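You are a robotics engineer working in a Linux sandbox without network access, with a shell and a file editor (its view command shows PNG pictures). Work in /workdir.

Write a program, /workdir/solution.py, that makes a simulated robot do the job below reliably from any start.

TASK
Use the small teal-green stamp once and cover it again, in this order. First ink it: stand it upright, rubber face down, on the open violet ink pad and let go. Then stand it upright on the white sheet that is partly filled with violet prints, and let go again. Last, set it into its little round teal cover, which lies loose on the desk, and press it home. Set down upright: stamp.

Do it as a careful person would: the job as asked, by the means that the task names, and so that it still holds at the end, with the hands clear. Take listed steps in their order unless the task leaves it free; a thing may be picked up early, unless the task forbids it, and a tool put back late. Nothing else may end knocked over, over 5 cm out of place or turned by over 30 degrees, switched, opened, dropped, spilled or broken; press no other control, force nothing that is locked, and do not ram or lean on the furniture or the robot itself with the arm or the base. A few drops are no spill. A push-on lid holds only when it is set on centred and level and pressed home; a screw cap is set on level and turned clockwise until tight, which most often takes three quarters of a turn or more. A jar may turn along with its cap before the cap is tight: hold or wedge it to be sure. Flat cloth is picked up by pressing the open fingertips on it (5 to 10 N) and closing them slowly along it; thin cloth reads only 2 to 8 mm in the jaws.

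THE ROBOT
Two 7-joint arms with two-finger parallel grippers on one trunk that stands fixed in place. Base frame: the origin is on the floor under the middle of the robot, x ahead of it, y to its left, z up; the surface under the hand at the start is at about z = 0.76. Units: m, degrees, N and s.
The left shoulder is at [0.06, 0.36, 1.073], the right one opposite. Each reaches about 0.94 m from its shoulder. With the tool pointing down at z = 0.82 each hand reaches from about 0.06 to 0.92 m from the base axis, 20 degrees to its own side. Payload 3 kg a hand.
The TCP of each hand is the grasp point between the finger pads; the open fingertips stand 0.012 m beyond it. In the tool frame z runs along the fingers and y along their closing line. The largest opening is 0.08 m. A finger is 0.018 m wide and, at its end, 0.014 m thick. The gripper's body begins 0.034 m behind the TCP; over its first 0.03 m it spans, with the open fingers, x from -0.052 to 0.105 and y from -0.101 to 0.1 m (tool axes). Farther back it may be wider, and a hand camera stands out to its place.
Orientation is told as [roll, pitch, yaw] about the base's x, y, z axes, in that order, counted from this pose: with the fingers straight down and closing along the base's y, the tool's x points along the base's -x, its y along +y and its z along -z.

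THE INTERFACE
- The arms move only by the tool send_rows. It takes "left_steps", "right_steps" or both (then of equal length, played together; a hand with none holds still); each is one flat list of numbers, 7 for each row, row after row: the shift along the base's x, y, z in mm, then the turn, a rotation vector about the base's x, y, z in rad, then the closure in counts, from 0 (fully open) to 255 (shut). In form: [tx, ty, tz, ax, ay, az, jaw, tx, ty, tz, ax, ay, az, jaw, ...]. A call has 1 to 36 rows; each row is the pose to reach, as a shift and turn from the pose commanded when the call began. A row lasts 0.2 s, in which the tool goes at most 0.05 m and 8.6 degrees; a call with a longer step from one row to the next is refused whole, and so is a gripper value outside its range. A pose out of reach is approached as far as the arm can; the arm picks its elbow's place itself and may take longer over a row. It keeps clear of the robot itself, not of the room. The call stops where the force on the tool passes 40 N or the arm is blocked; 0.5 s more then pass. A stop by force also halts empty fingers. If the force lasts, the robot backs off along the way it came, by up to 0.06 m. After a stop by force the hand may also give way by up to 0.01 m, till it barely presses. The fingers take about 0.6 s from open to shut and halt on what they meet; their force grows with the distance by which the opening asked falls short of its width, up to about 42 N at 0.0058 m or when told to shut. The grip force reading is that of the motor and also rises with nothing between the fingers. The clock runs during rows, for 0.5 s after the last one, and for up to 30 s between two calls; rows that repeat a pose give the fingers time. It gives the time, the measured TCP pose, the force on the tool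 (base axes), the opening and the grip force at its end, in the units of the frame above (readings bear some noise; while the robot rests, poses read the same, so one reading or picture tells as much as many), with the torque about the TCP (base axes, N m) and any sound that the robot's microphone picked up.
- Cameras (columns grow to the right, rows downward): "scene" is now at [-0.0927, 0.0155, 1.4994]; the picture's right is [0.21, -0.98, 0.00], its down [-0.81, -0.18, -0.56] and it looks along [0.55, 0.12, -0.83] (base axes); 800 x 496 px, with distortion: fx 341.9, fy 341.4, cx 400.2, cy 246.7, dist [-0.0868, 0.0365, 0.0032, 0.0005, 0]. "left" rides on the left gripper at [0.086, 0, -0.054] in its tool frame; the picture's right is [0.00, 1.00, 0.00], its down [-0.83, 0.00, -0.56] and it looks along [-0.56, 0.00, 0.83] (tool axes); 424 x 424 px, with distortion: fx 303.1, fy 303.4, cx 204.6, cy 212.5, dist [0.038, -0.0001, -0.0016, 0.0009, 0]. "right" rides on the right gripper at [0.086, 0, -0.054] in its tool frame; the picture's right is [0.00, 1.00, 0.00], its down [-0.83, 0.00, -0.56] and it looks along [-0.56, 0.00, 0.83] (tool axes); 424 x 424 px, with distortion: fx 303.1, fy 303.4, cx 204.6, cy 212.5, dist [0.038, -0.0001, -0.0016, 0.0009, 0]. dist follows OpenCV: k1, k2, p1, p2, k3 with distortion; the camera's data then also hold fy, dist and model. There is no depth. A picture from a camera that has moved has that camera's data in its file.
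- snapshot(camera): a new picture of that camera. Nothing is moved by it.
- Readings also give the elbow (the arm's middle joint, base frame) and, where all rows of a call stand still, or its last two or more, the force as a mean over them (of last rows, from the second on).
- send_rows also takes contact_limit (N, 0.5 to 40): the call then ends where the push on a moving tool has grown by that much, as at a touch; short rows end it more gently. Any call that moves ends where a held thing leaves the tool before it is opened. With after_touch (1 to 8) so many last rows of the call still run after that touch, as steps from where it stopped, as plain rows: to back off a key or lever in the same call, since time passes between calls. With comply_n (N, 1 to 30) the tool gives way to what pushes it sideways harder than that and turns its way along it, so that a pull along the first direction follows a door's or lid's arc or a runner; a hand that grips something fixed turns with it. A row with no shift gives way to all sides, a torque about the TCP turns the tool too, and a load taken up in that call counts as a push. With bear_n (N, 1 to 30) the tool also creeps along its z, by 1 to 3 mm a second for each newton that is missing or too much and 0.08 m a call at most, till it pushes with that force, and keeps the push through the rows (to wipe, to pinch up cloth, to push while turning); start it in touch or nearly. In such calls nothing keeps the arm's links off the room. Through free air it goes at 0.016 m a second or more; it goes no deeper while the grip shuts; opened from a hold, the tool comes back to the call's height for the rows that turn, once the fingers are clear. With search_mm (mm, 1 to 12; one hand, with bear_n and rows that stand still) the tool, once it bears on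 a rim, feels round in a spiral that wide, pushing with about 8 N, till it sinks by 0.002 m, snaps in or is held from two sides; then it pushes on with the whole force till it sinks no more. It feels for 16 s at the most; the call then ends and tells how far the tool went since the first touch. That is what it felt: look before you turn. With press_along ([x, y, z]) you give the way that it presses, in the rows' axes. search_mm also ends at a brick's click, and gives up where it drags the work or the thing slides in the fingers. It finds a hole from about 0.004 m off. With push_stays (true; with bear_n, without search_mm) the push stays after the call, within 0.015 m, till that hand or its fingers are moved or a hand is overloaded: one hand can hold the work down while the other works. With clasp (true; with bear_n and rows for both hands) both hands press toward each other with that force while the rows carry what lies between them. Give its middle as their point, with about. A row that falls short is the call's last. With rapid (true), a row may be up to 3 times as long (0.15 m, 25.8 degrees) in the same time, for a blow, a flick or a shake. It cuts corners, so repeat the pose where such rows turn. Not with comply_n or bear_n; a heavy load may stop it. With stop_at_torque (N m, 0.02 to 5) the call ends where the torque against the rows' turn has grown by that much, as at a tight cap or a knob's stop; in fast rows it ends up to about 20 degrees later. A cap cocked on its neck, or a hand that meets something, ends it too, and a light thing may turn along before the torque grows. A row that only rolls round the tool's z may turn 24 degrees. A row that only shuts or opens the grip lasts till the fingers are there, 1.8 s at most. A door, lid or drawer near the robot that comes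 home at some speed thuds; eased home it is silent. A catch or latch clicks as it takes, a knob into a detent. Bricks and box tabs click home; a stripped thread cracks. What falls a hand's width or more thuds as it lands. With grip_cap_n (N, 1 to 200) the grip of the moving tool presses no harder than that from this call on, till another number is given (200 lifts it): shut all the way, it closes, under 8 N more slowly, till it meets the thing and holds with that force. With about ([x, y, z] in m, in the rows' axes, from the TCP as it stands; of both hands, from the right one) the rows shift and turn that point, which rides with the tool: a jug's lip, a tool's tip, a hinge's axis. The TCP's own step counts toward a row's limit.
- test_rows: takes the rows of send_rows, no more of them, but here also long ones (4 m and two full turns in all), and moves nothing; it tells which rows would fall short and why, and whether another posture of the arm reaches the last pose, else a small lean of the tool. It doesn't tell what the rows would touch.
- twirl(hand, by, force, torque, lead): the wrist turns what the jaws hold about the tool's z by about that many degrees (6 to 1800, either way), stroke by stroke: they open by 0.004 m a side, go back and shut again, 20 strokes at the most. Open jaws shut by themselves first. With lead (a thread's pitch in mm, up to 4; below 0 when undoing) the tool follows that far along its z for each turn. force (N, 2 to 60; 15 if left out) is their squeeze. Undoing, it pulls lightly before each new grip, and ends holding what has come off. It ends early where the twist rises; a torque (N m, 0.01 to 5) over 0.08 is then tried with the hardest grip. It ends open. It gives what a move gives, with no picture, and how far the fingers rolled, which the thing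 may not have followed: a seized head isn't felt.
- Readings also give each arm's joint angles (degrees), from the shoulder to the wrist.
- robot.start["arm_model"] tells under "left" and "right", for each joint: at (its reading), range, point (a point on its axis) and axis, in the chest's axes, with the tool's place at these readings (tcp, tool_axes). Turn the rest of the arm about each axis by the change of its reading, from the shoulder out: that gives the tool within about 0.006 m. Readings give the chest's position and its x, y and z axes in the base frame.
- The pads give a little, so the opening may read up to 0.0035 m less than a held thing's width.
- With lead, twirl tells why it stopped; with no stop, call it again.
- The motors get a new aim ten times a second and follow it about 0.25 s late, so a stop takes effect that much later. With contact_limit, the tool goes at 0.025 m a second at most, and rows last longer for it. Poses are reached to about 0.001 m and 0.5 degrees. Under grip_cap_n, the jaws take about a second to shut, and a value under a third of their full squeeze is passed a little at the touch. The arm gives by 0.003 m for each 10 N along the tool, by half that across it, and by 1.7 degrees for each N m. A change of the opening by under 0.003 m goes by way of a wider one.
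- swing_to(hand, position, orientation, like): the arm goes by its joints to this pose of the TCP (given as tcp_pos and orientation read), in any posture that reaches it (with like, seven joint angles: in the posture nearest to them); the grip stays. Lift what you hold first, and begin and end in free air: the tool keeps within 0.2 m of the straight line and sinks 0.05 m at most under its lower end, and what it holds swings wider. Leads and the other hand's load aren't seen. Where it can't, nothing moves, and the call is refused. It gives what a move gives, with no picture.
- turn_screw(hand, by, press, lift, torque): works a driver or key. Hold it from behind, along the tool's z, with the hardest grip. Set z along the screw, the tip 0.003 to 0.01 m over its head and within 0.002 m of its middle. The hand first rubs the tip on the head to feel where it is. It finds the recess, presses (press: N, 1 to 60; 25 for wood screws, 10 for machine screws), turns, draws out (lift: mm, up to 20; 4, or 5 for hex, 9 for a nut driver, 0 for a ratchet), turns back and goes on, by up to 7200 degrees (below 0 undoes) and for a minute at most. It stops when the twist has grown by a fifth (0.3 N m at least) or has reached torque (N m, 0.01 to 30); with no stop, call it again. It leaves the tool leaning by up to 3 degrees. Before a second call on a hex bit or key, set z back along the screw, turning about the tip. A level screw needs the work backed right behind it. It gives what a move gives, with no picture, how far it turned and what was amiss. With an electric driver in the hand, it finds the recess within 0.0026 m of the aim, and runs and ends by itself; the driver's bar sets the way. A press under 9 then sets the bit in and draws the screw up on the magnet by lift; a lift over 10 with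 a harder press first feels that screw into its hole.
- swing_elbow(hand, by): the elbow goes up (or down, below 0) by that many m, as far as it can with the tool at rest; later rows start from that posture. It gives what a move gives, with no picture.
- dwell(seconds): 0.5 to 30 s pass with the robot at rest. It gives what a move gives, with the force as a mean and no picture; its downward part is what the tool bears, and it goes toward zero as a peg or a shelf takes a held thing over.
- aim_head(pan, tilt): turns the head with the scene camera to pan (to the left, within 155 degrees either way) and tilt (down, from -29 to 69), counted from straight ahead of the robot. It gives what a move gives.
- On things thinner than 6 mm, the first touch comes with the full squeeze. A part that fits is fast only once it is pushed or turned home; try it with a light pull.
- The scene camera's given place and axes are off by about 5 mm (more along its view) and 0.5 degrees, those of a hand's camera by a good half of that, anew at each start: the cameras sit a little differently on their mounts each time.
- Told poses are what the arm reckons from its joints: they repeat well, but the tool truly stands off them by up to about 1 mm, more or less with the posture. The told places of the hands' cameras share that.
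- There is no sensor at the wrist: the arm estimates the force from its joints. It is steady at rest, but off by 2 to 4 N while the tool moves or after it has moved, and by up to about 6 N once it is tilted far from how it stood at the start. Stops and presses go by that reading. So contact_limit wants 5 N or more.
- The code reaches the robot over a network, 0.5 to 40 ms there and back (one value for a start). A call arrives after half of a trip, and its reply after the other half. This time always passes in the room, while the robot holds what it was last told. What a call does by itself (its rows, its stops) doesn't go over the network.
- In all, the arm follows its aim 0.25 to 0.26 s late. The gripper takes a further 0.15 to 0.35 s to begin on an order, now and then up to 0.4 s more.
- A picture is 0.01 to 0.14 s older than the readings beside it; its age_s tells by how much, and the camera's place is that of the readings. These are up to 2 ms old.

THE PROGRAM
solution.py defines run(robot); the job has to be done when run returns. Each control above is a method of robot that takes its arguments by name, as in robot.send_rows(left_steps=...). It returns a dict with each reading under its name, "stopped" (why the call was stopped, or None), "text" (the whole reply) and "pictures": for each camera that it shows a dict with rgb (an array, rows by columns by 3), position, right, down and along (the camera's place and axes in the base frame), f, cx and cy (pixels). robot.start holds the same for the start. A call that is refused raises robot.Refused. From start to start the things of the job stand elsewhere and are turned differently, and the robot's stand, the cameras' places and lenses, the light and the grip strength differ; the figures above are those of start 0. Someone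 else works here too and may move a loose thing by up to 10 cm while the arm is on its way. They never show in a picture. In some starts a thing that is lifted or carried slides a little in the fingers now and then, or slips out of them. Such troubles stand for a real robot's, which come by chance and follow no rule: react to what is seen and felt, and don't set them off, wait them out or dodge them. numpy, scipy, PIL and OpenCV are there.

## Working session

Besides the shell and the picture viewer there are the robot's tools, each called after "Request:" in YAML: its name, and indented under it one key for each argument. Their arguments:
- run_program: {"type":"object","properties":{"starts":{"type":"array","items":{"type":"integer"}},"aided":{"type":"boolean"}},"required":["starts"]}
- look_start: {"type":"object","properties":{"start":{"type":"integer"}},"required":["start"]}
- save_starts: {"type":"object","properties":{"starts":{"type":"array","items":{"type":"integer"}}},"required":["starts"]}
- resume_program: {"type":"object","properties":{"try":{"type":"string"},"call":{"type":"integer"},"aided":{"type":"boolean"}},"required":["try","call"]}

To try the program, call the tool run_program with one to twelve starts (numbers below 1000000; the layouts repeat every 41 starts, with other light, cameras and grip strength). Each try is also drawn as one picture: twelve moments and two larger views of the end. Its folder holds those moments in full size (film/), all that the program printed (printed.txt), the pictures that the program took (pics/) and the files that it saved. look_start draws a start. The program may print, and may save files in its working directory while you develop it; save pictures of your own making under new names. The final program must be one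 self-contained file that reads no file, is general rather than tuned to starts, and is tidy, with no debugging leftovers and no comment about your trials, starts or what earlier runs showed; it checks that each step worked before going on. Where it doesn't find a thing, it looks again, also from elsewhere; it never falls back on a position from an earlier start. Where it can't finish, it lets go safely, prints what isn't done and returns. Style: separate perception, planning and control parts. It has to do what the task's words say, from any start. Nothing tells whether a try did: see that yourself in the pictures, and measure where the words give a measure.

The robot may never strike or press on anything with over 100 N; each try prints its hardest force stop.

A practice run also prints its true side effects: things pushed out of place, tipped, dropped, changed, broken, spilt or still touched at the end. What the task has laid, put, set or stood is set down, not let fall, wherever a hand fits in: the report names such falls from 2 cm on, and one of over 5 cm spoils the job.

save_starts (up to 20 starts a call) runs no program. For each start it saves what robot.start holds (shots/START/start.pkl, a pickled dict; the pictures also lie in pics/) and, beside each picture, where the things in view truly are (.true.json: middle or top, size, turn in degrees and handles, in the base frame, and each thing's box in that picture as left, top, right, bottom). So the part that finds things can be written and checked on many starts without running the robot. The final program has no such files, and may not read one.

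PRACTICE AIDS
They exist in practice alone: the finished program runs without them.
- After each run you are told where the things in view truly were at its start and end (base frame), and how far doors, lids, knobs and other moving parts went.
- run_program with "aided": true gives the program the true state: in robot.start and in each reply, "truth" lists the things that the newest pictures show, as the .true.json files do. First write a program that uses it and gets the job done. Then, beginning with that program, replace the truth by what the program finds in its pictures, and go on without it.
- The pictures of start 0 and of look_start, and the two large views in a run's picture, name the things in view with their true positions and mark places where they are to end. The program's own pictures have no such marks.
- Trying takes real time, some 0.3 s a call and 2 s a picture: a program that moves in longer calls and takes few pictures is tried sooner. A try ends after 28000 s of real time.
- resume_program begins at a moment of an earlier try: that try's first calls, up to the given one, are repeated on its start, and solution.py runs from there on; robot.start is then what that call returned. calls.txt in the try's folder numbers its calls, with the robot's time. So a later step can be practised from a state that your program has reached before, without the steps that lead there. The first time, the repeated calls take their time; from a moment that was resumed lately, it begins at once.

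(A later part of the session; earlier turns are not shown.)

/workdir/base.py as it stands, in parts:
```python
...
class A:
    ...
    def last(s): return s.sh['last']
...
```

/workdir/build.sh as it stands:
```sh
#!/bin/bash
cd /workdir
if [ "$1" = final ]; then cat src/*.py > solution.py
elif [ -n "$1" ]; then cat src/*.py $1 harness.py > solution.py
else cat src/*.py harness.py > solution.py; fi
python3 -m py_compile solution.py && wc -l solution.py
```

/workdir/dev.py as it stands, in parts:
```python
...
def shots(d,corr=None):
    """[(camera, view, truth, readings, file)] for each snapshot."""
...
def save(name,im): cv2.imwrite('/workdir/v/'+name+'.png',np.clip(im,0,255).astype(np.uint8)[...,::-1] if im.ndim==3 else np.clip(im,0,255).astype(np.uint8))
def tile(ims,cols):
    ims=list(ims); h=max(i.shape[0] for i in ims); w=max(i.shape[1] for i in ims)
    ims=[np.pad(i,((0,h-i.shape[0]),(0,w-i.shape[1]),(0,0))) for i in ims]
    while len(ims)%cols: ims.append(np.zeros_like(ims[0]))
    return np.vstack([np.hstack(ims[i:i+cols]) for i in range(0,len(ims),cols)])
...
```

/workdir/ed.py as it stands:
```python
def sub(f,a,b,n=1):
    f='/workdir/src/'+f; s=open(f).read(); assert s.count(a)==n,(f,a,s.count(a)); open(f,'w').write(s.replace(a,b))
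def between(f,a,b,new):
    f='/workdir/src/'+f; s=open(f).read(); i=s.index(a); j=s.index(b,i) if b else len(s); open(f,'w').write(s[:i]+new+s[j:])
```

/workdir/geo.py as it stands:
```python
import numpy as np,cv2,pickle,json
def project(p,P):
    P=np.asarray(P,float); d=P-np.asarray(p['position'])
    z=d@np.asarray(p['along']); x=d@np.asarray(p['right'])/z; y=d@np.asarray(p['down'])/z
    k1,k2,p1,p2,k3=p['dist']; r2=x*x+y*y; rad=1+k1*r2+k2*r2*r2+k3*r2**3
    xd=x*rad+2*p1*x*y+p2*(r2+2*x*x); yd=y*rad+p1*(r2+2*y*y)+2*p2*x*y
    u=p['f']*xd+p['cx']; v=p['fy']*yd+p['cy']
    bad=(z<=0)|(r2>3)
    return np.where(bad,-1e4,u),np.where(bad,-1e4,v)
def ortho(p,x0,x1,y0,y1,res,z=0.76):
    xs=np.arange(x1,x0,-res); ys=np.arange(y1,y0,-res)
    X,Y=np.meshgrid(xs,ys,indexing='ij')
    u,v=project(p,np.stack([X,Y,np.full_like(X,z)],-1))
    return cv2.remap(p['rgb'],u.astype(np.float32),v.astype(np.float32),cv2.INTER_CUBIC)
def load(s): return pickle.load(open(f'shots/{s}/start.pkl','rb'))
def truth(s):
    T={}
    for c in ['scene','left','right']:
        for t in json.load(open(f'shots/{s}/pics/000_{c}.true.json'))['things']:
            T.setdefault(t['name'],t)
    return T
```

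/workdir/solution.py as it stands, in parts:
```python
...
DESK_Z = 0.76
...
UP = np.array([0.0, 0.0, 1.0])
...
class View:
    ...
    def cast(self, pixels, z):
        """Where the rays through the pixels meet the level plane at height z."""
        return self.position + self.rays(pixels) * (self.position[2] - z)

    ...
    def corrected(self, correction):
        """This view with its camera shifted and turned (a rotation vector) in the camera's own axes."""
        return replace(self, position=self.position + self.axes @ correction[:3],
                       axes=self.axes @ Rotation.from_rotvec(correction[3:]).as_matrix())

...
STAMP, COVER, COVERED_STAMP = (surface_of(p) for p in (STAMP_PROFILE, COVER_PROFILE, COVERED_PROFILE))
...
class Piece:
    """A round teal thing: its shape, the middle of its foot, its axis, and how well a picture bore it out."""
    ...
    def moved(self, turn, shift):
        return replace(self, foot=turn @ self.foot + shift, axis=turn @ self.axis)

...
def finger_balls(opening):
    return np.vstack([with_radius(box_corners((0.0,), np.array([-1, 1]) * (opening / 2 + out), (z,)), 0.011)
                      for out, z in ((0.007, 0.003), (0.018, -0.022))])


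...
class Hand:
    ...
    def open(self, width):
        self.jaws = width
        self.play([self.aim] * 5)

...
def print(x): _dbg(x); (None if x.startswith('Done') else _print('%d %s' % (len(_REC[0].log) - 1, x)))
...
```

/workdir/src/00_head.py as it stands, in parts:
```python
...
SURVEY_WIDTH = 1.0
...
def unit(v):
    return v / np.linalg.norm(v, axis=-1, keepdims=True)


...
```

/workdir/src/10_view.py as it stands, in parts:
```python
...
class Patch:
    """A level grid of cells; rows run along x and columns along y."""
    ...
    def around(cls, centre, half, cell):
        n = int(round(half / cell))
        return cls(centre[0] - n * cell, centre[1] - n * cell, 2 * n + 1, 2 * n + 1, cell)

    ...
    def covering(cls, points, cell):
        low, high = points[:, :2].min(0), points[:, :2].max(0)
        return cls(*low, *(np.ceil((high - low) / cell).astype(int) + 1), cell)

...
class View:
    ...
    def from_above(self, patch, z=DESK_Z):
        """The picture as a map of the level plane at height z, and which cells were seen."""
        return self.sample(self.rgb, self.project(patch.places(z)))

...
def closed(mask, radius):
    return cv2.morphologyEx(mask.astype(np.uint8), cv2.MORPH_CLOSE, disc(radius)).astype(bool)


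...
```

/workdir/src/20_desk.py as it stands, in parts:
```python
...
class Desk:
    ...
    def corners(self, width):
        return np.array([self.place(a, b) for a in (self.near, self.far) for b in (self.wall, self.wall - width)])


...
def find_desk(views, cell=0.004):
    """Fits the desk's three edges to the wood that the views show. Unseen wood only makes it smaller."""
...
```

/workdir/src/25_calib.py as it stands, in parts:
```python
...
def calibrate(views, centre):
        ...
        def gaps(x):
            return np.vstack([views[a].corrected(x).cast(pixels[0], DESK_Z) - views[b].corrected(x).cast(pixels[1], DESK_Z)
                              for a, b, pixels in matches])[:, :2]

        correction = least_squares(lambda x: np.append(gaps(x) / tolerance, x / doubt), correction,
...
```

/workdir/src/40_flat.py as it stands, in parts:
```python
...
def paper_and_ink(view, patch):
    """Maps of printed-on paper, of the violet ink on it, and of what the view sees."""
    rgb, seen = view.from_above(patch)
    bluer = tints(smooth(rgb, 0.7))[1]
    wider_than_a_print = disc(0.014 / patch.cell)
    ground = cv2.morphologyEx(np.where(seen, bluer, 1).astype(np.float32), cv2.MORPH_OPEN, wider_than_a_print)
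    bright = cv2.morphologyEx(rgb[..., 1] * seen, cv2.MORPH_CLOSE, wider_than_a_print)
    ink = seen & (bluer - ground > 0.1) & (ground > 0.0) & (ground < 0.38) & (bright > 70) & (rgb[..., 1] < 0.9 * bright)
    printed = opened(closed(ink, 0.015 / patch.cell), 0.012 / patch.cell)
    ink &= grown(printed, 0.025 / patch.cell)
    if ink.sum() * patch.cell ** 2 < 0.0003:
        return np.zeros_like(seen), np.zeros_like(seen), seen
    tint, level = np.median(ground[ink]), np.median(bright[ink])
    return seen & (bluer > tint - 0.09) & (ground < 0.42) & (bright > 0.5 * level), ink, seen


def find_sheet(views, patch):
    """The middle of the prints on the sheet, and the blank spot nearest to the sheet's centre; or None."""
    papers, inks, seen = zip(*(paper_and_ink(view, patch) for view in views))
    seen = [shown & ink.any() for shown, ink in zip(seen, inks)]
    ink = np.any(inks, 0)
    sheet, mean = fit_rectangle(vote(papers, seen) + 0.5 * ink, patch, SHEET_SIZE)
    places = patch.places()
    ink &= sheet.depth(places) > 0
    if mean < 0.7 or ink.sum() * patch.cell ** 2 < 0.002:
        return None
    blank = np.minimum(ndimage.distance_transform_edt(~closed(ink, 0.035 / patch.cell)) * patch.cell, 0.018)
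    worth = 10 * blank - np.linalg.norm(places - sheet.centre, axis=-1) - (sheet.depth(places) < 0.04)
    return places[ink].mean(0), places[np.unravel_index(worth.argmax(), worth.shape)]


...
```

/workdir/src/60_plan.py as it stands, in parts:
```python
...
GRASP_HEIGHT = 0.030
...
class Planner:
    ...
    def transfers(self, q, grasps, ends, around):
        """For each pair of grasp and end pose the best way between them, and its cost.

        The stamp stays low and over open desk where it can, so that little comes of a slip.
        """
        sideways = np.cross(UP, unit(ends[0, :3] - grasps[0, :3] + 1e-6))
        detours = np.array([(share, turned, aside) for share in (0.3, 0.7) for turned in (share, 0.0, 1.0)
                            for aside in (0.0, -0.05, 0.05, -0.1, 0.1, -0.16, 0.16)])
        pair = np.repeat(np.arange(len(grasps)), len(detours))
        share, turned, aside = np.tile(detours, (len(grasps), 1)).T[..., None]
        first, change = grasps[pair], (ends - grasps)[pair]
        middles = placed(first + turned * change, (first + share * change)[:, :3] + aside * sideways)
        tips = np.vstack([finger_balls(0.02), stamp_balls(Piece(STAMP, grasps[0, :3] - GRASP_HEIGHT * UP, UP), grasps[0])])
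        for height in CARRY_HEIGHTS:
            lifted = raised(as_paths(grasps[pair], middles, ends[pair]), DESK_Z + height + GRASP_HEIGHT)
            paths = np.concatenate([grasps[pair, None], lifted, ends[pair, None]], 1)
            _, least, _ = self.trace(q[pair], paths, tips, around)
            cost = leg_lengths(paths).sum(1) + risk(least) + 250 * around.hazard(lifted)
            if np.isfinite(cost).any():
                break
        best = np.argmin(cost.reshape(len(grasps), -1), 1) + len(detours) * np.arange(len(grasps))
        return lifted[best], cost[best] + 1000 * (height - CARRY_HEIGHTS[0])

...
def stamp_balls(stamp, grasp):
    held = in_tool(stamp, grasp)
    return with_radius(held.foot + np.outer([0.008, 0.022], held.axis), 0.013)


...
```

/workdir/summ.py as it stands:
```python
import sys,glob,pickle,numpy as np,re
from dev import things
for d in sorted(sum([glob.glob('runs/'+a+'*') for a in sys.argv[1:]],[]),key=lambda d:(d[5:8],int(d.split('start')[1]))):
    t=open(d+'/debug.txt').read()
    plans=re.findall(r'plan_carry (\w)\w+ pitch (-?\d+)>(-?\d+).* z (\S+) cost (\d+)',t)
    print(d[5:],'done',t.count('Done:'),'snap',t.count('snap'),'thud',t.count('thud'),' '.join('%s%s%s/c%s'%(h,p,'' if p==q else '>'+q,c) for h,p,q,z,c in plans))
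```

```bash
cd /workdir && python3 - <<'EOF'
from ed import *
sub('25_calib.py','''            return np.vstack([views[a].corrected(x).cast(pixels[0], DESK_Z) - views[b].corrected(x).cast(pixels[1], DESK_Z)
                              for a, b, pixels in matches])[:, :2]
''','''            trial = [view.corrected(x) for view in views]
            return np.vstack([trial[a].cast(pixels[0], DESK_Z) - trial[b].cast(pixels[1], DESK_Z)
                              for a, b, pixels in matches])[:, :2]
''')
sub('25_calib.py','''            trial = [view.corrected(x) for view in views]
            return np.vstack([trial[a].cast(pixels[0], DESK_Z) - trial[b].cast(pixels[1], DESK_Z)
''','''            moved = [view.corrected(x) for view in views]
            return np.vstack([moved[a].cast(pixels[0], DESK_Z) - moved[b].cast(pixels[1], DESK_Z)
''')
sub('40_flat.py','''    ink = seen & (bluer - ground > 0.1) & (ground > 0.0) & (ground < 0.38) & (bright > 70) & (rgb[..., 1] < 0.9 * bright)
''','''    white = seen & (ground > 0.0) & (ground < 0.38) & (bright > 70)
    ink = white & (bluer - ground > 0.1) & (rgb[..., 1] < 0.9 * bright)
''')
sub('60_plan.py','''        tips = np.vstack([finger_balls(0.02), stamp_balls(Piece(STAMP, grasps[0, :3] - GRASP_HEIGHT * UP, UP), grasps[0])])
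''','''        stamp = Piece(STAMP, grasps[0, :3] - GRASP_HEIGHT * UP, UP)
        tips = np.vstack([finger_balls(0.02), stamp_balls(stamp, grasps[0])])
''')
EOF
./build.sh final; awk 'length>120{print FILENAME":"FNR": "length}' solution.py; python3 -m pyflakes solution.py 2>&1 | head; python3 - <<'EOF'
import ast,re,collections
s=open('/workdir/solution.py').read(); t=ast.parse(s)
names=set()
for n in ast.walk(t):
    if isinstance(n,(ast.FunctionDef,ast.ClassDef)): names.add(n.name)
    if isinstance(n,ast.Attribute) and isinstance(n.ctx,ast.Store): names.add(n.attr)
for n in t.body:
    if isinstance(n,ast.Assign):
        for x in ast.walk(n.targets[0]):
            if isinstance(x,ast.Name): names.add(x.id)
for n in sorted(names):
    if len(re.findall(r'\b'+n+r'\b',s))<2: print('unused',n)
EOF
./build.sh
```

```text
1938 solution.py
python3.13: No module named pyflakes
1995 solution.py
```

Request:
run_program:
  starts: [83,68,84,85,86,87,88,89,90,91,92,93]
  aided: true

```text
start 83: the program ran to its end; ended at 141 s after 77 calls; force stops 0; side effects: none; picture: runs/036_start83/film.png
truly, at the start (base frame, m): teal smile stamp middle [0.63, 0.169, 0.78], turned 133.0 degrees; violet ink pad middle [0.599, 0.003, 0.766], turned -92.0 degrees; half stamped sheet middle [0.673, -0.191, 0.76], its own corners [[0.513, -0.105, 0.76], [0.539, -0.314, 0.76], [0.834, -0.277, 0.76], [0.808, -0.069, 0.761]], 100% lying open; cover of the teal stamp middle [0.685, 0.094, 0.763], turned 5.0 degrees; pink wink stamp middle [0.688, -0.065, 0.782], turned -50.0 degrees; cover of the pink stamp middle [0.688, -0.065, 0.763], turned -50.0 degrees; cream heart stamp middle [0.721, -0.059, 0.782], turned -100.0 degrees; lid of the violet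 ink pad middle [0.75, 0.2, 0.766], turned -90.0 degrees; cover of the cream stamp middle [0.721, -0.059, 0.763], turned -100.0 degrees
truly, at the end (base frame, m): teal smile stamp middle [0.685, 0.094, 0.782], turned 102.0 degrees; violet ink pad middle [0.6, 0.003, 0.766], turned -92.0 degrees; half stamped sheet middle [0.679, -0.194, 0.76], its own corners [[0.519, -0.107, 0.76], [0.543, -0.315, 0.76], [0.838, -0.282, 0.76], [0.814, -0.073, 0.761]], 100% lying open; cover of the teal stamp middle [0.685, 0.094, 0.763], turned 5.0 degrees; lid of the red ink pad middle [0.59, -0.73, 0.77], turned -86.0 degrees; red ink pad middle [0.59, -0.728, 0.766], turned -86.0 degrees
77 calls, pictures 24, cpu 13

start 68: the program ran to its end; ended at 145 s after 78 calls; force stops 0; side effects: none; picture: runs/036_start68/film.png
truly, at the start (base frame, m): teal smile stamp middle [0.58, 0.412, 0.78], turned -75.0 degrees; violet ink pad middle [0.538, 0.164, 0.766], turned -106.0 degrees; half stamped sheet middle [0.673, -0.091, 0.76], its own corners [[0.513, -0.005, 0.76], [0.539, -0.214, 0.76], [0.834, -0.177, 0.76], [0.808, 0.031, 0.761]], 100% lying open; cover of the teal stamp middle [0.683, 0.221, 0.763], turned -26.0 degrees; pink wink stamp middle [0.688, 0.035, 0.782], turned -50.0 degrees; cover of the pink stamp middle [0.688, 0.035, 0.763], turned -50.0 degrees; cream heart stamp middle [0.721, 0.041, 0.782], turned -100.0 degrees; cover of the cream stamp middle [0.721, 0.041, 0.763], turned -100.0 degrees; lid of the violet ink pad middle [0.75, 0.3, 0.766], turned -90.0 degrees
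truly, at the end (base frame, m): teal smile stamp middle [0.684, 0.221, 0.782], turned -110.0 degrees; violet ink pad middle [0.539, 0.163, 0.766], turned -106.0 degrees; half stamped sheet middle [0.677, -0.094, 0.76], its own corners [[0.515, -0.011, 0.76], [0.546, -0.219, 0.76], [0.839, -0.176, 0.76], [0.809, 0.032, 0.761]], 100% lying open; cover of the teal stamp middle [0.684, 0.221, 0.763], turned -26.0 degrees; lid of the red ink pad middle [0.59, -0.63, 0.77], turned -86.0 degrees; red ink pad middle [0.59, -0.628, 0.766], turned -86.0 degrees; lid of the green ink pad middle [0.585, -0.75, 0.77], turned -93.0 degrees; green ink pad middle [0.585, -0.748, 0.766], turned -93.0 degrees
78 calls, pictures 24, cpu 14

start 84: the program ran to its end; ended at 150 s after 79 calls; force stops 0; side effects: none; picture: runs/036_start84/film.png
truly, at the start (base frame, m): teal smile stamp middle [0.522, 0.295, 0.78], turned 97.0 degrees; violet ink pad middle [0.486, 0.12, 0.766], turned 89.0 degrees; half stamped sheet middle [0.623, -0.091, 0.76], its own corners [[0.463, -0.005, 0.76], [0.489, -0.214, 0.76], [0.784, -0.177, 0.76], [0.758, 0.031, 0.761]], 100% lying open; cover of the teal stamp middle [0.819, 0.358, 0.763], turned 111.0 degrees; lid of the violet ink pad middle [0.7, 0.3, 0.766], turned -90.0 degrees; pink wink stamp middle [0.638, 0.035, 0.782], turned -50.0 degrees; cover of the pink stamp middle [0.638, 0.035, 0.763], turned -50.0 degrees; cream heart stamp middle [0.671, 0.041, 0.782], turned -100.0 degrees
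truly, at the end (base frame, m): teal smile stamp middle [0.819, 0.357, 0.782], turned -128.0 degrees; violet ink pad middle [0.486, 0.119, 0.766], turned 89.0 degrees; half stamped sheet middle [0.619, -0.098, 0.76], its own corners [[0.456, -0.016, 0.76], [0.487, -0.224, 0.76], [0.781, -0.18, 0.76], [0.75, 0.028, 0.761]], 100% lying open; cover of the teal stamp middle [0.819, 0.357, 0.763], turned 110.0 degrees; lid of the red ink pad middle [0.54, -0.63, 0.77], turned -86.0 degrees; red ink pad middle [0.54, -0.628, 0.766], turned -86.0 degrees; lid of the green ink pad middle [0.535, -0.75, 0.77], turned -93.0 degrees; pink wink stamp middle [0.638, 0.035, 0.782], turned -50.0 degrees; green ink pad middle [0.535, -0.748, 0.766], turned -93.0 degrees; lid of the violet ink pad middle [0.7, 0.3, 0.766], turned -90.0 degrees; cream heart stamp middle [0.671, 0.041, 0.782], turned -100.0 degrees
79 calls, pictures 24, cpu 14

start 85: the program ran to its end; ended at 154 s after 78 calls; force stops 0; side effects: none; picture: runs/036_start85/film.png
truly, at the start (base frame, m): teal smile stamp middle [0.217, 0.698, 0.78], turned 28.0 degrees; violet ink pad middle [0.552, 0.643, 0.766], turned -59.0 degrees; half stamped sheet middle [0.576, 0.376, 0.76], its own corners [[0.402, 0.324, 0.76], [0.568, 0.195, 0.76], [0.75, 0.429, 0.76], [0.585, 0.558, 0.761]], 100% lying open; cover of the teal stamp middle [0.695, 0.637, 0.763], turned -75.0 degrees; lid of the violet ink pad middle [0.354, 0.707, 0.766], turned -45.0 degrees
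truly, at the end (base frame, m): teal smile stamp middle [0.696, 0.637, 0.782], turned -2.0 degrees; violet ink pad middle [0.552, 0.643, 0.766], turned -59.0 degrees; half stamped sheet middle [0.574, 0.377, 0.76], its own corners [[0.4, 0.324, 0.76], [0.566, 0.195, 0.76], [0.748, 0.43, 0.76], [0.582, 0.558, 0.761]], 100% lying open; cover of the teal stamp middle [0.696, 0.637, 0.763], turned -75.0 degrees; pink wink stamp middle [0.497, 0.476, 0.782], turned -5.0 degrees; cream heart stamp middle [0.516, 0.503, 0.782], turned -55.0 degrees
78 calls, pictures 24, cpu 15

start 86: the program ran to its end; ended at 155 s after 82 calls; force stops 0; side effects: none; picture: runs/036_start86/film.png
truly, at the start (base frame, m): teal smile stamp middle [0.681, 0.254, 0.78], turned -93.0 degrees; violet ink pad middle [0.797, 0.135, 0.766], turned -143.0 degrees; half stamped sheet middle [0.723, -0.141, 0.76], its own corners [[0.563, -0.055, 0.76], [0.589, -0.264, 0.76], [0.884, -0.227, 0.76], [0.858, -0.019, 0.761]], 100% lying open; cover of the teal stamp middle [0.902, 0.107, 0.763], turned 124.0 degrees; lid of the violet ink pad middle [0.8, 0.25, 0.766], turned -90.0 degrees; pink wink stamp middle [0.738, -0.015, 0.782], turned -50.0 degrees; cover of the pink stamp middle [0.738, -0.015, 0.763], turned -50.0 degrees; cream heart stamp middle [0.771, -0.009, 0.782], turned -100.0 degrees; cover of the cream stamp middle [0.771, -0.009, 0.763], turned -100.0 degrees
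truly, at the end (base frame, m): teal smile stamp middle [0.902, 0.107, 0.782], turned -138.0 degrees; violet ink pad middle [0.798, 0.134, 0.766], turned -143.0 degrees; half stamped sheet middle [0.732, -0.134, 0.76], its own corners [[0.575, -0.042, 0.76], [0.593, -0.252, 0.76], [0.889, -0.225, 0.76], [0.871, -0.016, 0.761]], 100% lying open; cover of the teal stamp middle [0.902, 0.107, 0.763], turned 125.0 degrees; lid of the red ink pad middle [0.64, -0.68, 0.77], turned -86.0 degrees; red ink pad middle [0.64, -0.678, 0.766], turned -86.0 degrees
82 calls, pictures 25, cpu 14

start 87: the program ran to its end; ended at 147 s after 78 calls; force stops 0; side effects: none; picture: runs/036_start87/film.png
truly, at the start (base frame, m): teal smile stamp middle [0.641, 0.257, 0.78], turned -95.0 degrees; violet ink pad middle [0.618, 0.132, 0.766], turned -75.0 degrees; half stamped sheet middle [0.723, -0.091, 0.76], its own corners [[0.563, -0.005, 0.76], [0.589, -0.214, 0.76], [0.884, -0.177, 0.76], [0.858, 0.031, 0.761]], 100% lying open; cover of the teal stamp middle [0.92, 0.322, 0.763], turned -83.0 degrees; lid of the violet ink pad middle [0.8, 0.3, 0.766], turned -90.0 degrees; pink wink stamp middle [0.738, 0.035, 0.782], turned -50.0 degrees; cover of the pink stamp middle [0.738, 0.035, 0.763], turned -50.0 degrees; cream heart stamp middle [0.771, 0.041, 0.782], turned -100.0 degrees; cover of the cream stamp middle [0.771, 0.041, 0.763], turned -100.0 degrees
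truly, at the end (base frame, m): teal smile stamp middle [0.92, 0.321, 0.782], turned -126.0 degrees; violet ink pad middle [0.619, 0.132, 0.766], turned -75.0 degrees; half stamped sheet middle [0.718, -0.095, 0.76], its own corners [[0.562, -0.002, 0.76], [0.579, -0.211, 0.76], [0.875, -0.187, 0.76], [0.858, 0.022, 0.761]], 100% lying open; cover of the teal stamp middle [0.92, 0.321, 0.763], turned -83.0 degrees; lid of the red ink pad middle [0.64, -0.63, 0.77], turned -86.0 degrees; red ink pad middle [0.64, -0.628, 0.766], turned -86.0 degrees
78 calls, pictures 24, cpu 15

start 88: the program ran to its end; ended at 304 s after 155 calls; force stops 0; side effects: none; picture: runs/036_start88/film.png
truly, at the start (base frame, m): teal smile stamp middle [0.611, 0.116, 0.78], turned -67.0 degrees; violet ink pad middle [0.527, 0.05, 0.766], turned -29.0 degrees; half stamped sheet middle [0.623, -0.141, 0.76], its own corners [[0.463, -0.055, 0.76], [0.489, -0.264, 0.76], [0.784, -0.227, 0.76], [0.758, -0.019, 0.761]], 100% lying open; cover of the teal stamp middle [0.584, 0.265, 0.763], turned 173.0 degrees; pink wink stamp middle [0.638, -0.015, 0.782], turned -50.0 degrees; cover of the pink stamp middle [0.638, -0.015, 0.763], turned -50.0 degrees; cream heart stamp middle [0.671, -0.009, 0.782], turned -100.0 degrees; cover of the cream stamp middle [0.671, -0.009, 0.763], turned -100.0 degrees; lid of the violet ink pad middle [0.7, 0.25, 0.766], turned -90.0 degrees
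truly, at the end (base frame, m): teal smile stamp middle [0.585, 0.265, 0.782], turned 169.0 degrees; violet ink pad middle [0.527, 0.05, 0.766], turned -29.0 degrees; half stamped sheet middle [0.621, -0.142, 0.76], its own corners [[0.456, -0.067, 0.76], [0.495, -0.273, 0.76], [0.787, -0.217, 0.76], [0.747, -0.011, 0.761]], 100% lying open; cover of the teal stamp middle [0.585, 0.265, 0.763], turned 173.0 degrees; lid of the red ink pad middle [0.54, -0.68, 0.77], turned -86.0 degrees; red ink pad middle [0.54, -0.678, 0.766], turned -86.0 degrees; lid of the violet ink pad middle [0.7, 0.25, 0.766], turned -90.0 degrees
23 Trying to ink the stamp: the stamp is not where it was.
36 Trying to ink the stamp: the left arm was stopped in row 13 (left hand): the held thing left the tool; the commanded pose is now the measured one.
62 Trying to ink the stamp: the stamp does not stand yet.
123 Trying to cover the stamp: the left arm was stopped in row 16 (left hand): the held thing left the tool; the commanded pose is now the measured one.
155 calls, pictures 46, cpu 22

start 89: the program ran to its end; ended at 147 s after 80 calls; force stops 0; side effects: none; picture: runs/036_start89/film.png
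truly, at the start (base frame, m): teal smile stamp middle [0.516, 0.324, 0.78], turned -50.0 degrees; violet ink pad middle [0.486, 0.199, 0.766], turned -113.0 degrees; half stamped sheet middle [0.623, -0.141, 0.76], its own corners [[0.463, -0.055, 0.76], [0.489, -0.264, 0.76], [0.784, -0.227, 0.76], [0.758, -0.019, 0.761]], 100% lying open; cover of the teal stamp middle [0.767, 0.014, 0.763], turned 80.0 degrees; lid of the violet ink pad middle [0.7, 0.25, 0.766], turned -90.0 degrees; pink wink stamp middle [0.638, -0.015, 0.782], turned -50.0 degrees; cream heart stamp middle [0.671, -0.009, 0.782], turned -100.0 degrees; cover of the pink stamp middle [0.638, -0.015, 0.763], turned -50.0 degrees; cover of the cream stamp middle [0.671, -0.009, 0.763], turned -100.0 degrees
truly, at the end (base frame, m): teal smile stamp middle [0.767, 0.013, 0.782], turned -81.0 degrees; violet ink pad middle [0.486, 0.199, 0.766], turned -113.0 degrees; half stamped sheet middle [0.626, -0.144, 0.76], its own corners [[0.467, -0.057, 0.76], [0.491, -0.266, 0.76], [0.786, -0.232, 0.76], [0.762, -0.023, 0.761]], 100% lying open; cover of the teal stamp middle [0.767, 0.013, 0.763], turned 80.0 degrees; lid of the red ink pad middle [0.54, -0.68, 0.77], turned -86.0 degrees; red ink pad middle [0.54, -0.678, 0.766], turned -86.0 degrees; lid of the violet ink pad middle [0.7, 0.25, 0.766], turned -90.0 degrees
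80 calls, pictures 25, cpu 14

start 90: the program ran to its end; ended at 144 s after 79 calls; force stops 0; side effects: none; picture: runs/036_start90/film.png
truly, at the start (base frame, m): teal smile stamp middle [0.57, 0.293, 0.78], turned -10.0 degrees; violet ink pad middle [0.513, 0.052, 0.766], turned 28.0 degrees; half stamped sheet middle [0.623, -0.141, 0.76], its own corners [[0.463, -0.055, 0.76], [0.489, -0.264, 0.76], [0.784, -0.227, 0.76], [0.758, -0.019, 0.761]], 100% lying open; cover of the teal stamp middle [0.829, 0.278, 0.763], turned 172.0 degrees; pink wink stamp middle [0.638, -0.015, 0.782], turned -50.0 degrees; cream heart stamp middle [0.671, -0.009, 0.782], turned -100.0 degrees; cover of the pink stamp middle [0.638, -0.015, 0.763], turned -50.0 degrees; cover of the cream stamp middle [0.671, -0.009, 0.763], turned -100.0 degrees; lid of the violet ink pad middle [0.7, 0.25, 0.766], turned -90.0 degrees
truly, at the end (base frame, m): teal smile stamp middle [0.829, 0.277, 0.782], turned 20.0 degrees; violet ink pad middle [0.513, 0.051, 0.766], turned 28.0 degrees; half stamped sheet middle [0.616, -0.138, 0.76], its own corners [[0.459, -0.046, 0.76], [0.477, -0.255, 0.76], [0.773, -0.229, 0.76], [0.755, -0.02, 0.761]], 100% lying open; cover of the teal stamp middle [0.829, 0.277, 0.763], turned 172.0 degrees; lid of the red ink pad middle [0.54, -0.68, 0.77], turned -86.0 degrees; red ink pad middle [0.54, -0.678, 0.766], turned -86.0 degrees; lid of the violet ink pad middle [0.7, 0.25, 0.766], turned -90.0 degrees
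79 calls, pictures 24, cpu 14

start 91: the program ran to its end; ended at 146 s after 78 calls; force stops 0; side effects: none; picture: runs/036_start91/film.png
truly, at the start (base frame, m): teal smile stamp middle [0.719, 0.168, 0.78], turned -99.0 degrees; violet ink pad middle [0.609, 0.058, 0.766], turned -158.0 degrees; half stamped sheet middle [0.723, -0.141, 0.76], its own corners [[0.563, -0.055, 0.76], [0.589, -0.264, 0.76], [0.884, -0.227, 0.76], [0.858, -0.019, 0.761]], 100% lying open; cover of the teal stamp middle [0.893, 0.134, 0.763], turned -135.0 degrees; pink wink stamp middle [0.738, -0.015, 0.782], turned -50.0 degrees; cover of the pink stamp middle [0.738, -0.015, 0.763], turned -50.0 degrees; cream heart stamp middle [0.771, -0.009, 0.782], turned -100.0 degrees; cover of the cream stamp middle [0.771, -0.009, 0.763], turned -100.0 degrees; lid of the violet ink pad middle [0.8, 0.25, 0.766], turned -90.0 degrees
truly, at the end (base frame, m): teal smile stamp middle [0.894, 0.134, 0.782], turned -84.0 degrees; violet ink pad middle [0.61, 0.058, 0.766], turned -158.0 degrees; half stamped sheet middle [0.717, -0.16, 0.76], its own corners [[0.547, -0.095, 0.76], [0.6, -0.299, 0.76], [0.887, -0.224, 0.76], [0.835, -0.021, 0.761]], 100% lying open; cover of the teal stamp middle [0.894, 0.134, 0.763], turned -135.0 degrees; lid of the red ink pad middle [0.64, -0.68, 0.77], turned -86.0 degrees; red ink pad middle [0.64, -0.678, 0.766], turned -86.0 degrees
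78 calls, pictures 24, cpu 15

start 92: the program ran to its end; ended at 147 s after 78 calls; force stops 0; side effects: none; picture: runs/036_start92/film.png
truly, at the start (base frame, m): teal smile stamp middle [0.788, 0.086, 0.78], turned 163.0 degrees; violet ink pad middle [0.694, 0.049, 0.766], turned 99.0 degrees; half stamped sheet middle [0.623, -0.191, 0.76], its own corners [[0.463, -0.105, 0.76], [0.489, -0.314, 0.76], [0.784, -0.277, 0.76], [0.758, -0.069, 0.761]], 100% lying open; cover of the teal stamp middle [0.862, 0.072, 0.763], turned 97.0 degrees; pink wink stamp middle [0.638, -0.065, 0.782], turned -50.0 degrees; cream heart stamp middle [0.671, -0.059, 0.782], turned -100.0 degrees; cover of the pink stamp middle [0.638, -0.065, 0.763], turned -50.0 degrees; cover of the cream stamp middle [0.671, -0.059, 0.763], turned -100.0 degrees; lid of the violet ink pad middle [0.7, 0.2, 0.766], turned -90.0 degrees
truly, at the end (base frame, m): teal smile stamp middle [0.863, 0.071, 0.782], turned 90.0 degrees; violet ink pad middle [0.695, 0.049, 0.766], turned 99.0 degrees; half stamped sheet middle [0.63, -0.18, 0.76], its own corners [[0.488, -0.066, 0.76], [0.475, -0.276, 0.76], [0.772, -0.293, 0.76], [0.784, -0.084, 0.761]], 100% lying open; cover of the teal stamp middle [0.863, 0.071, 0.763], turned 97.0 degrees; lid of the red ink pad middle [0.54, -0.73, 0.77], turned -86.0 degrees; red ink pad middle [0.54, -0.728, 0.766], turned -86.0 degrees; lid of the violet ink pad middle [0.7, 0.2, 0.766], turned -90.0 degrees
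78 calls, pictures 24, cpu 17

start 93: the program ran to its end; ended at 181 s after 97 calls; force stops 0; side effects: none; picture: runs/036_start93/film.png
truly, at the start (base frame, m): teal smile stamp middle [0.612, 0.335, 0.78], turned 21.0 degrees; violet ink pad middle [0.574, 0.009, 0.766], turned 118.0 degrees; half stamped sheet middle [0.673, -0.191, 0.76], its own corners [[0.513, -0.105, 0.76], [0.539, -0.314, 0.76], [0.834, -0.277, 0.76], [0.808, -0.069, 0.761]], 100% lying open; cover of the teal stamp middle [0.825, 0.033, 0.763], turned 26.0 degrees; pink wink stamp middle [0.688, -0.065, 0.782], turned -50.0 degrees; cream heart stamp middle [0.721, -0.059, 0.782], turned -100.0 degrees; cover of the pink stamp middle [0.688, -0.065, 0.763], turned -50.0 degrees; cover of the cream stamp middle [0.721, -0.059, 0.763], turned -100.0 degrees; lid of the violet ink pad middle [0.75, 0.2, 0.766], turned -90.0 degrees
truly, at the end (base frame, m): teal smile stamp middle [0.825, 0.033, 0.782], turned -35.0 degrees; violet ink pad middle [0.574, 0.009, 0.766], turned 118.0 degrees; half stamped sheet middle [0.673, -0.192, 0.76], its own corners [[0.512, -0.109, 0.76], [0.541, -0.317, 0.76], [0.835, -0.275, 0.76], [0.806, -0.067, 0.761]], 100% lying open; cover of the teal stamp middle [0.825, 0.033, 0.763], turned 26.0 degrees; lid of the red ink pad middle [0.59, -0.73, 0.77], turned -86.0 degrees; red ink pad middle [0.59, -0.728, 0.766], turned -86.0 degrees
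29 Trying to ink the stamp: the left arm was stopped in row 13 (left hand): the held thing left the tool; the commanded pose is now the measured one.
97 calls, pictures 30, cpu 17
```

```bash
cd /workdir && python3 summ.py 036 2>&1 | tail -20 && grep -n "look_holding\|dab" runs/036_start83/debug.txt | cut -c1-170
```

```text
036_start68 done 4 snap 1 thud 0 l-18/c49 l0/c16 l0/c11
036_start83 done 4 snap 1 thud 0 l0/c14 l0/c7 l0/c11
036_start84 done 4 snap 1 thud 0 l0/c22 l0/c12 l0/c21
036_start85 done 4 snap 1 thud 0 l0/c23 l0/c13 l0/c13
036_start86 done 4 snap 1 thud 0 l0/c15 l0/c12 l32/c70
036_start87 done 4 snap 1 thud 0 l0/c16 l0/c12 l-25/c51
036_start88 done 4 snap 1 thud 0 l0/c10 l0/c7 l0/c148 l-22>58/c146 l0/c24 l0/c8 l0/c13 l0/c12
036_start89 done 4 snap 1 thud 0 l0/c26 l0/c22 l0/c10
036_start90 done 4 snap 1 thud 0 l0/c20 l0/c9 l-18/c38
036_start91 done 4 snap 1 thud 0 l0/c14 l0/c10 l-25/c48
036_start92 done 4 snap 1 thud 0 l0/c36 l0/c21 l-25/c57
036_start93 done 4 snap 1 thud 0 l-25/c134 l0/c13 l0/c9 l-18/c36
10:   30 look_holding foot [ 0.7  0.1 30.1] axis [-0.4  0.1] sup 1.00 open 18.9 z 27.2 tilt 0.8 err [-0.2  0.1 -0.2] true tilt 0
12:   33 look_holding foot [ 0.7  0.4 30.1] axis [-0.5 -0.6] sup 1.00 open 18.2 z 17.6 tilt 0.9 err [-0.1  0.3  0.3] true tilt 0
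13:   35 dab True z 43.2 F [-3.0, 0.8, 12.8]
19:   48 look_holding foot [ 1.3  0.3 29.9] axis [-1.  -0.2] sup 0.98 open 19.0 z 28.2 tilt 1.3 err [ 0.3  0.4 -0.1] true tilt 0
21:   51 look_holding foot [ 1.3  0.2 29.9] axis [-1.  -0.2] sup 1.00 open 18.6 z 4.4 tilt 1.2 err [-0.1  0.2 -0.9] true tilt 0
22:   53 dab True z 30.4 F [-2.4, 1.5, 10.7]
28:   66 look_holding foot [ 0.5  0.2 30. ] axis [-0.5 -0.2] sup 0.98 open 18.9 z 27.7 tilt 0.6 err [-0.5 -0.3 -0.6] true tilt 0
30:   69 look_holding foot [ 0.1  0.1 29.9] axis [-0.  0.] sup 0.61 open 18.4 z 11.0 tilt 0.3 err [ 0.2 -0.2 -0.3] true tilt 0
34:   72 dab True z 31.7 F [-3.8, 0.5, 13.3]
```

View /workdir/runs/036_start88/film.png

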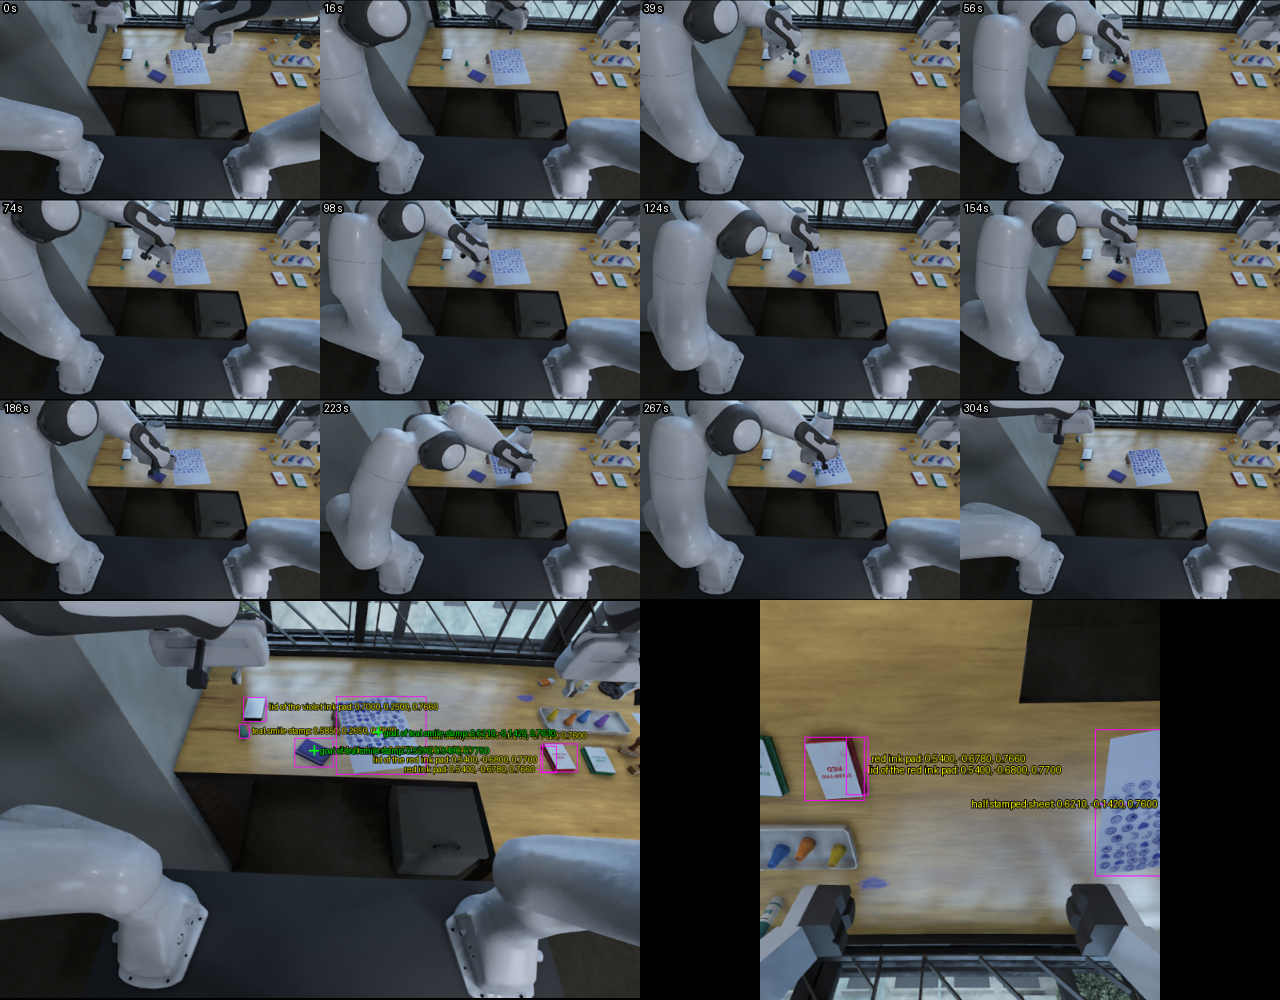

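```bash
cd /workdir && cat > t50.py <<'EOF'
import glob,pickle,sys,numpy as np
ST,CO,PA,SH='teal smile stamp','cover of the teal stamp','violet ink pad','half stamped sheet'
def things(r):
    t=r.get('truth') or []
    return {x['name']:x for x in (t['things'] if isinstance(t,dict) else t)}
for d in sorted(glob.glob('runs/03[3-6]*')):
    log=pickle.load(open(d+'/log.pkl','rb')); T={}; last={}; ev=[]
    for i,(n,k,r) in enumerate(log):
        new=things(r); T.update(new)
        if 'left_opening' in r: last=r
        if n=='snapshot' and ST in new and min(last['left_opening'],last['right_opening'])>0.03:
            s=np.array(new[ST]['centre']); tilt=new[ST]['tilt']
            if tilt>3: continue
            dp=np.linalg.norm((s-T[PA]['centre'])[:2]); ds=np.linalg.norm((s-T[SH]['centre'])[:2])
            if dp<0.05 and s[2]>0.788: e='pad%.0f'%(1000*dp)
            elif ds<0.1: e='sheet%.0f'%(1000*ds)
            else: continue
            if not ev or ev[-1][:3]!=e[:3]: ev.append(e)
    print(d[5:],' '.join(ev),end=' | ')
EOF
python3 t50.py; echo; ./build.sh final; grep -n "truth\|open(\|pickle\|debug\|start [0-9]\|trial" solution.py
```

```text
033_start60 pad2 sheet76 | 033_start61 pad1 sheet80 | 033_start62 pad1 sheet73 | 033_start63 pad3 sheet79 | 033_start64 pad1 sheet58 | 033_start65 pad1 sheet79 | 033_start66 pad1 sheet76 | 033_start67 pad1 sheet64 | 033_start68 pad1 sheet66 | 033_start69 pad1 sheet76 | 033_start70 pad3 sheet73 | 033_start71 pad0 sheet81 | 034_start10 pad1 sheet78 | 034_start2 pad2 sheet76 | 034_start22 pad2 sheet78 | 034_start24 pad1 sheet75 | 034_start38 pad1 sheet69 | 034_start41 pad2 sheet84 | 034_start47 pad1 sheet74 | 034_start52 pad2 sheet77 | 034_start6 pad1 sheet73 | 034_start60 pad1 sheet75 | 034_start67 pad1 sheet82 | 034_start68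  | 035_start72 pad3 sheet72 | 035_start73 pad3 sheet77 | 035_start74 pad1 sheet73 | 035_start75 pad2 sheet47 | 035_start76 pad3 sheet84 | 035_start77 pad2 sheet73 | 035_start78 pad0 sheet89 | 035_start79 pad1 sheet2 | 035_start80 pad2 sheet94 | 035_start81 pad0 sheet76 | 035_start82 pad4 sheet74 | 035_start83 pad1 sheet77 | 036_start68 pad1 sheet75 | 036_start83 pad2 sheet84 | 036_start84 pad3 sheet73 | 036_start85 pad1 sheet76 | 036_start86 pad1 sheet88 | 036_start87 pad1 sheet66 | 036_start88 pad1 sheet79 | 036_start89 pad3 sheet82 | 036_start90 pad3 sheet69 | 036_start91 pad2 sheet67 | 036_start92 pad4 sheet90 | 036_start93 pad1 sheet75 | 
1938 solution.py
1538:    def open(self, width):
1731:            hand.open(hold.opening)
1845:        self.hand.open(max(GRASP_OPENING, self.hand.reading("opening") + 0.014))
```

```bash
cd /workdir && grep -n "sheet\|Trying\|dab" runs/035_start79/debug.txt | cut -c1-160; ls runs/035_start79/pics | tr '\n' ' '; grep -il goal shots/*/*.json shots/*/pics/*.json start0/pics/*.json 2>/dev/null | head -3
```

```text
1:   13 find sheet True [681.  -96.6 760. ]
13:   35 dab True z 42.8 F [-1.9, 1.9, 10.7]
20:   48 find sheet True [681.  -96.6 760. ]
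22:   53 dab True z 30.0 F [-2.4, 1.0, 9.2]
24:Done: stamp the sheet.
34:   72 dab True z 31.2 F [-2.8, 1.5, 13.2]
000_left.json 000_left.png 000_right.json 000_right.png 000_scene.json 000_scene.png 006_left.json 006_left.png 009_left.json 009_left.png 011_left.json 011_left.png 013_left.json 013_left.png 016_left.json 016_left.png 018_left.json 018_left.png 021_left.json 021_left.png 023_left.json 023_left.png 026_left.json 026_left.png 029_left.json 029_left.png 033_left.json 033_left.png 038_left.json 038_left.png 042_left.json 042_left.png 048_left.json 048_left.png 051_left.json 051_left.png 055_left.json 055_left.png 062_left.json 062_left.png 065_left.json 065_left.png 071_left.json 071_left.png 074_left.json 074_left.png 078_left.json 078_left.png 085_left.json 085_left.png 088_left.json 088_left.png 095_left.json 095_left.png 
```

```bash
cd /workdir && cat > t51.py <<'EOF'
from dev import *
import sys
S=shots('runs/'+sys.argv[1]); S=[s for s in S if s[0]=='left']
T=S[3][2]; c=np.array(T[SH]['centre']); patch=Patch.around(c,0.2,0.003); ims=[]
for s in S[:4]:
    paper,ink,seen=paper_and_ink(s[1],patch); rgb,_=s[1].from_above(patch)
    im=rgb*seen[...,None]; im2=im*0.5; im2[paper]+=[0,80,0]; im2[ink]=[255,0,0]
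    ims.append(cv2.resize(np.vstack([im,im2]),None,fx=2,fy=2,interpolation=cv2.INTER_NEAREST))
last=[s for s in S if s[4].split('/')[-1].startswith(sys.argv[2])][0]
ims.append(last[1].rgb)
save('a',tile(ims,5))
EOF
python3 t51.py 035_start79 074
```

```text
(no output)
```

View /workdir/v/a.png

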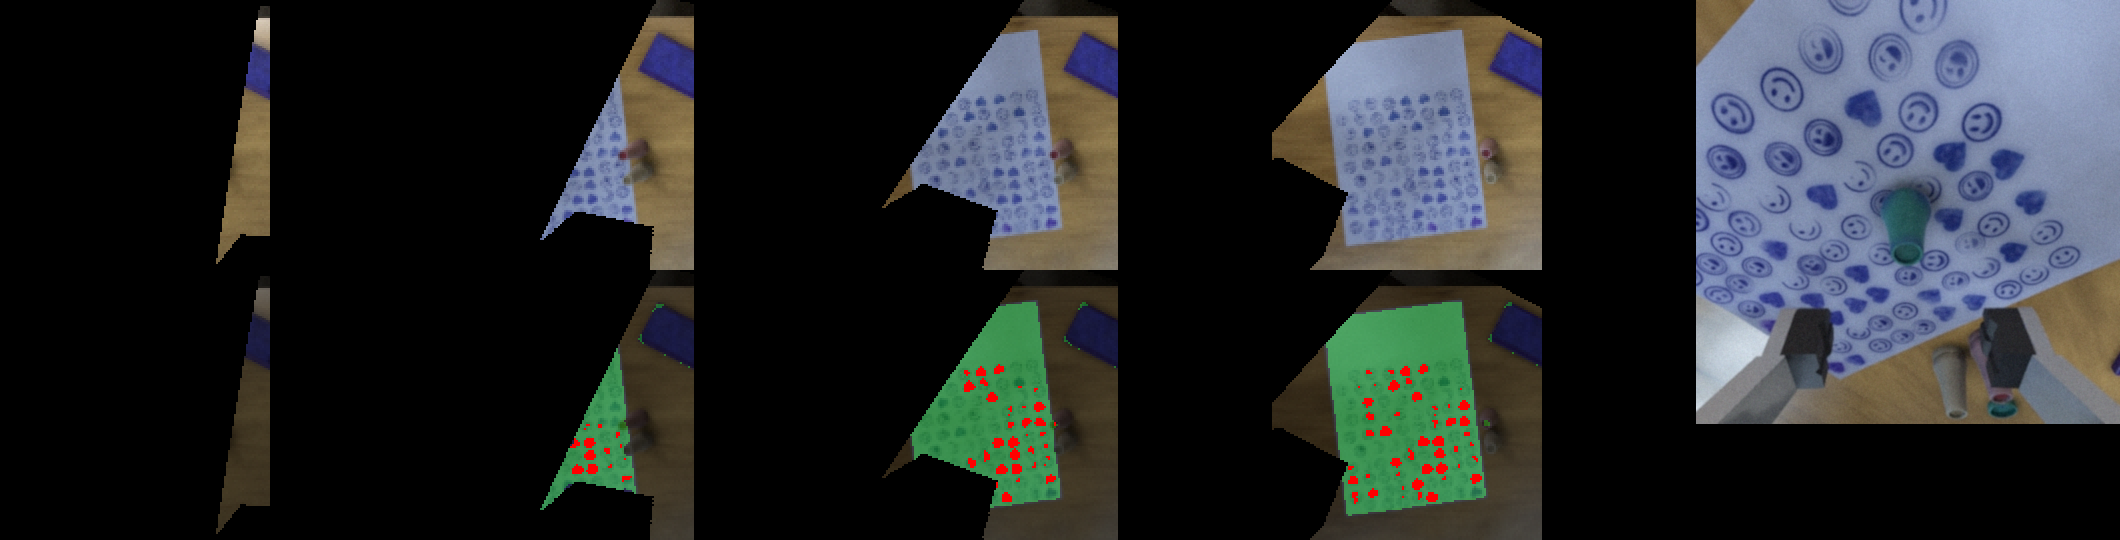

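```bash
cd /workdir && python3 - <<'EOF'
from ed import *
sub('40_flat.py','''    blank = np.minimum(ndimage.distance_transform_edt(~closed(ink, 0.035 / patch.cell)) * patch.cell, 0.018)
''','''    used = cv2.fillConvexPoly(np.zeros(ink.shape, np.uint8), cv2.convexHull(cv2.findNonZero(ink.astype(np.uint8))), 1)
    blank = np.minimum(ndimage.distance_transform_edt(used == 0) * patch.cell, 0.018)
''')
EOF
cat > t52.py <<'EOF'
from dev import *
import sys
k=int(sys.argv[1]); out=[]
for j,d in enumerate(sorted(glob.glob('runs/03[2-6]*'))):
    if j%2!=k: continue
    S=[s for s in shots(d) if s[0]=='left'][:5]; T=S[-1][2]; views=[s[1] for s in S]
    desk=find_desk(views); f=find_sheet(views,Patch.covering(desk.corners(SURVEY_WIDTH),0.003))
    c=np.array(T[SH]['own_corners']); m=c.mean(0); ax=unit(c[3]-c[0]); ay=unit(c[0]-c[1])
    out.append('%s %s'%(d[14:], None if f is None else '%d,%d'%(1000*(f[1]-m)@ax,1000*(f[1]-m)@ay)))
print(' | '.join(out))
EOF
(python3 t52.py 0 & python3 t52.py 1; wait)
```

```text
11 -75,-11 | 22 -79,9 | 26 -83,-14 | 34 -80,6 | 41 -75,-13 | 6 -79,-13 | 61 -75,6 | 63 -78,5 | 65 -81,4 | 67 -76,9 | 69 -77,-13 | 71 -78,7 | 2 -80,8 | 24 -77,-12 | 41 -75,-13 | 52 -77,10 | 60 -77,10 | 68 -74,7 | 73 -75,2 | 75 -77,0 | 77 -75,9 | 79 -76,7 | 81 -77,-12 | 83 -81,11 | 83 -82,8 | 85 -77,-1 | 87 -73,13 | 89 -82,8 | 91 -76,5 | 93 -77,8
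10 -80,16 | 17 -76,9 | 24 -77,11 | 3 -79,8 | 4 -75,9 | 59 -73,11 | 60 -77,-9 | 62 -76,-14 | 64 -76,-7 | 66 -80,5 | 68 -74,7 | 70 -76,11 | 10 -80,13 | 22 -79,9 | 38 -74,10 | 47 -76,8 | 6 -79,-13 | 67 -78,-8 | 72 -76,14 | 74 -74,7 | 76 -82,9 | 78 -79,-14 | 80 -28,-62 | 82 -74,-8 | 68 -74,7 | 84 -79,10 | 86 -78,10 | 88 -82,10 | 90 -78,8 | 92 -80,11
```

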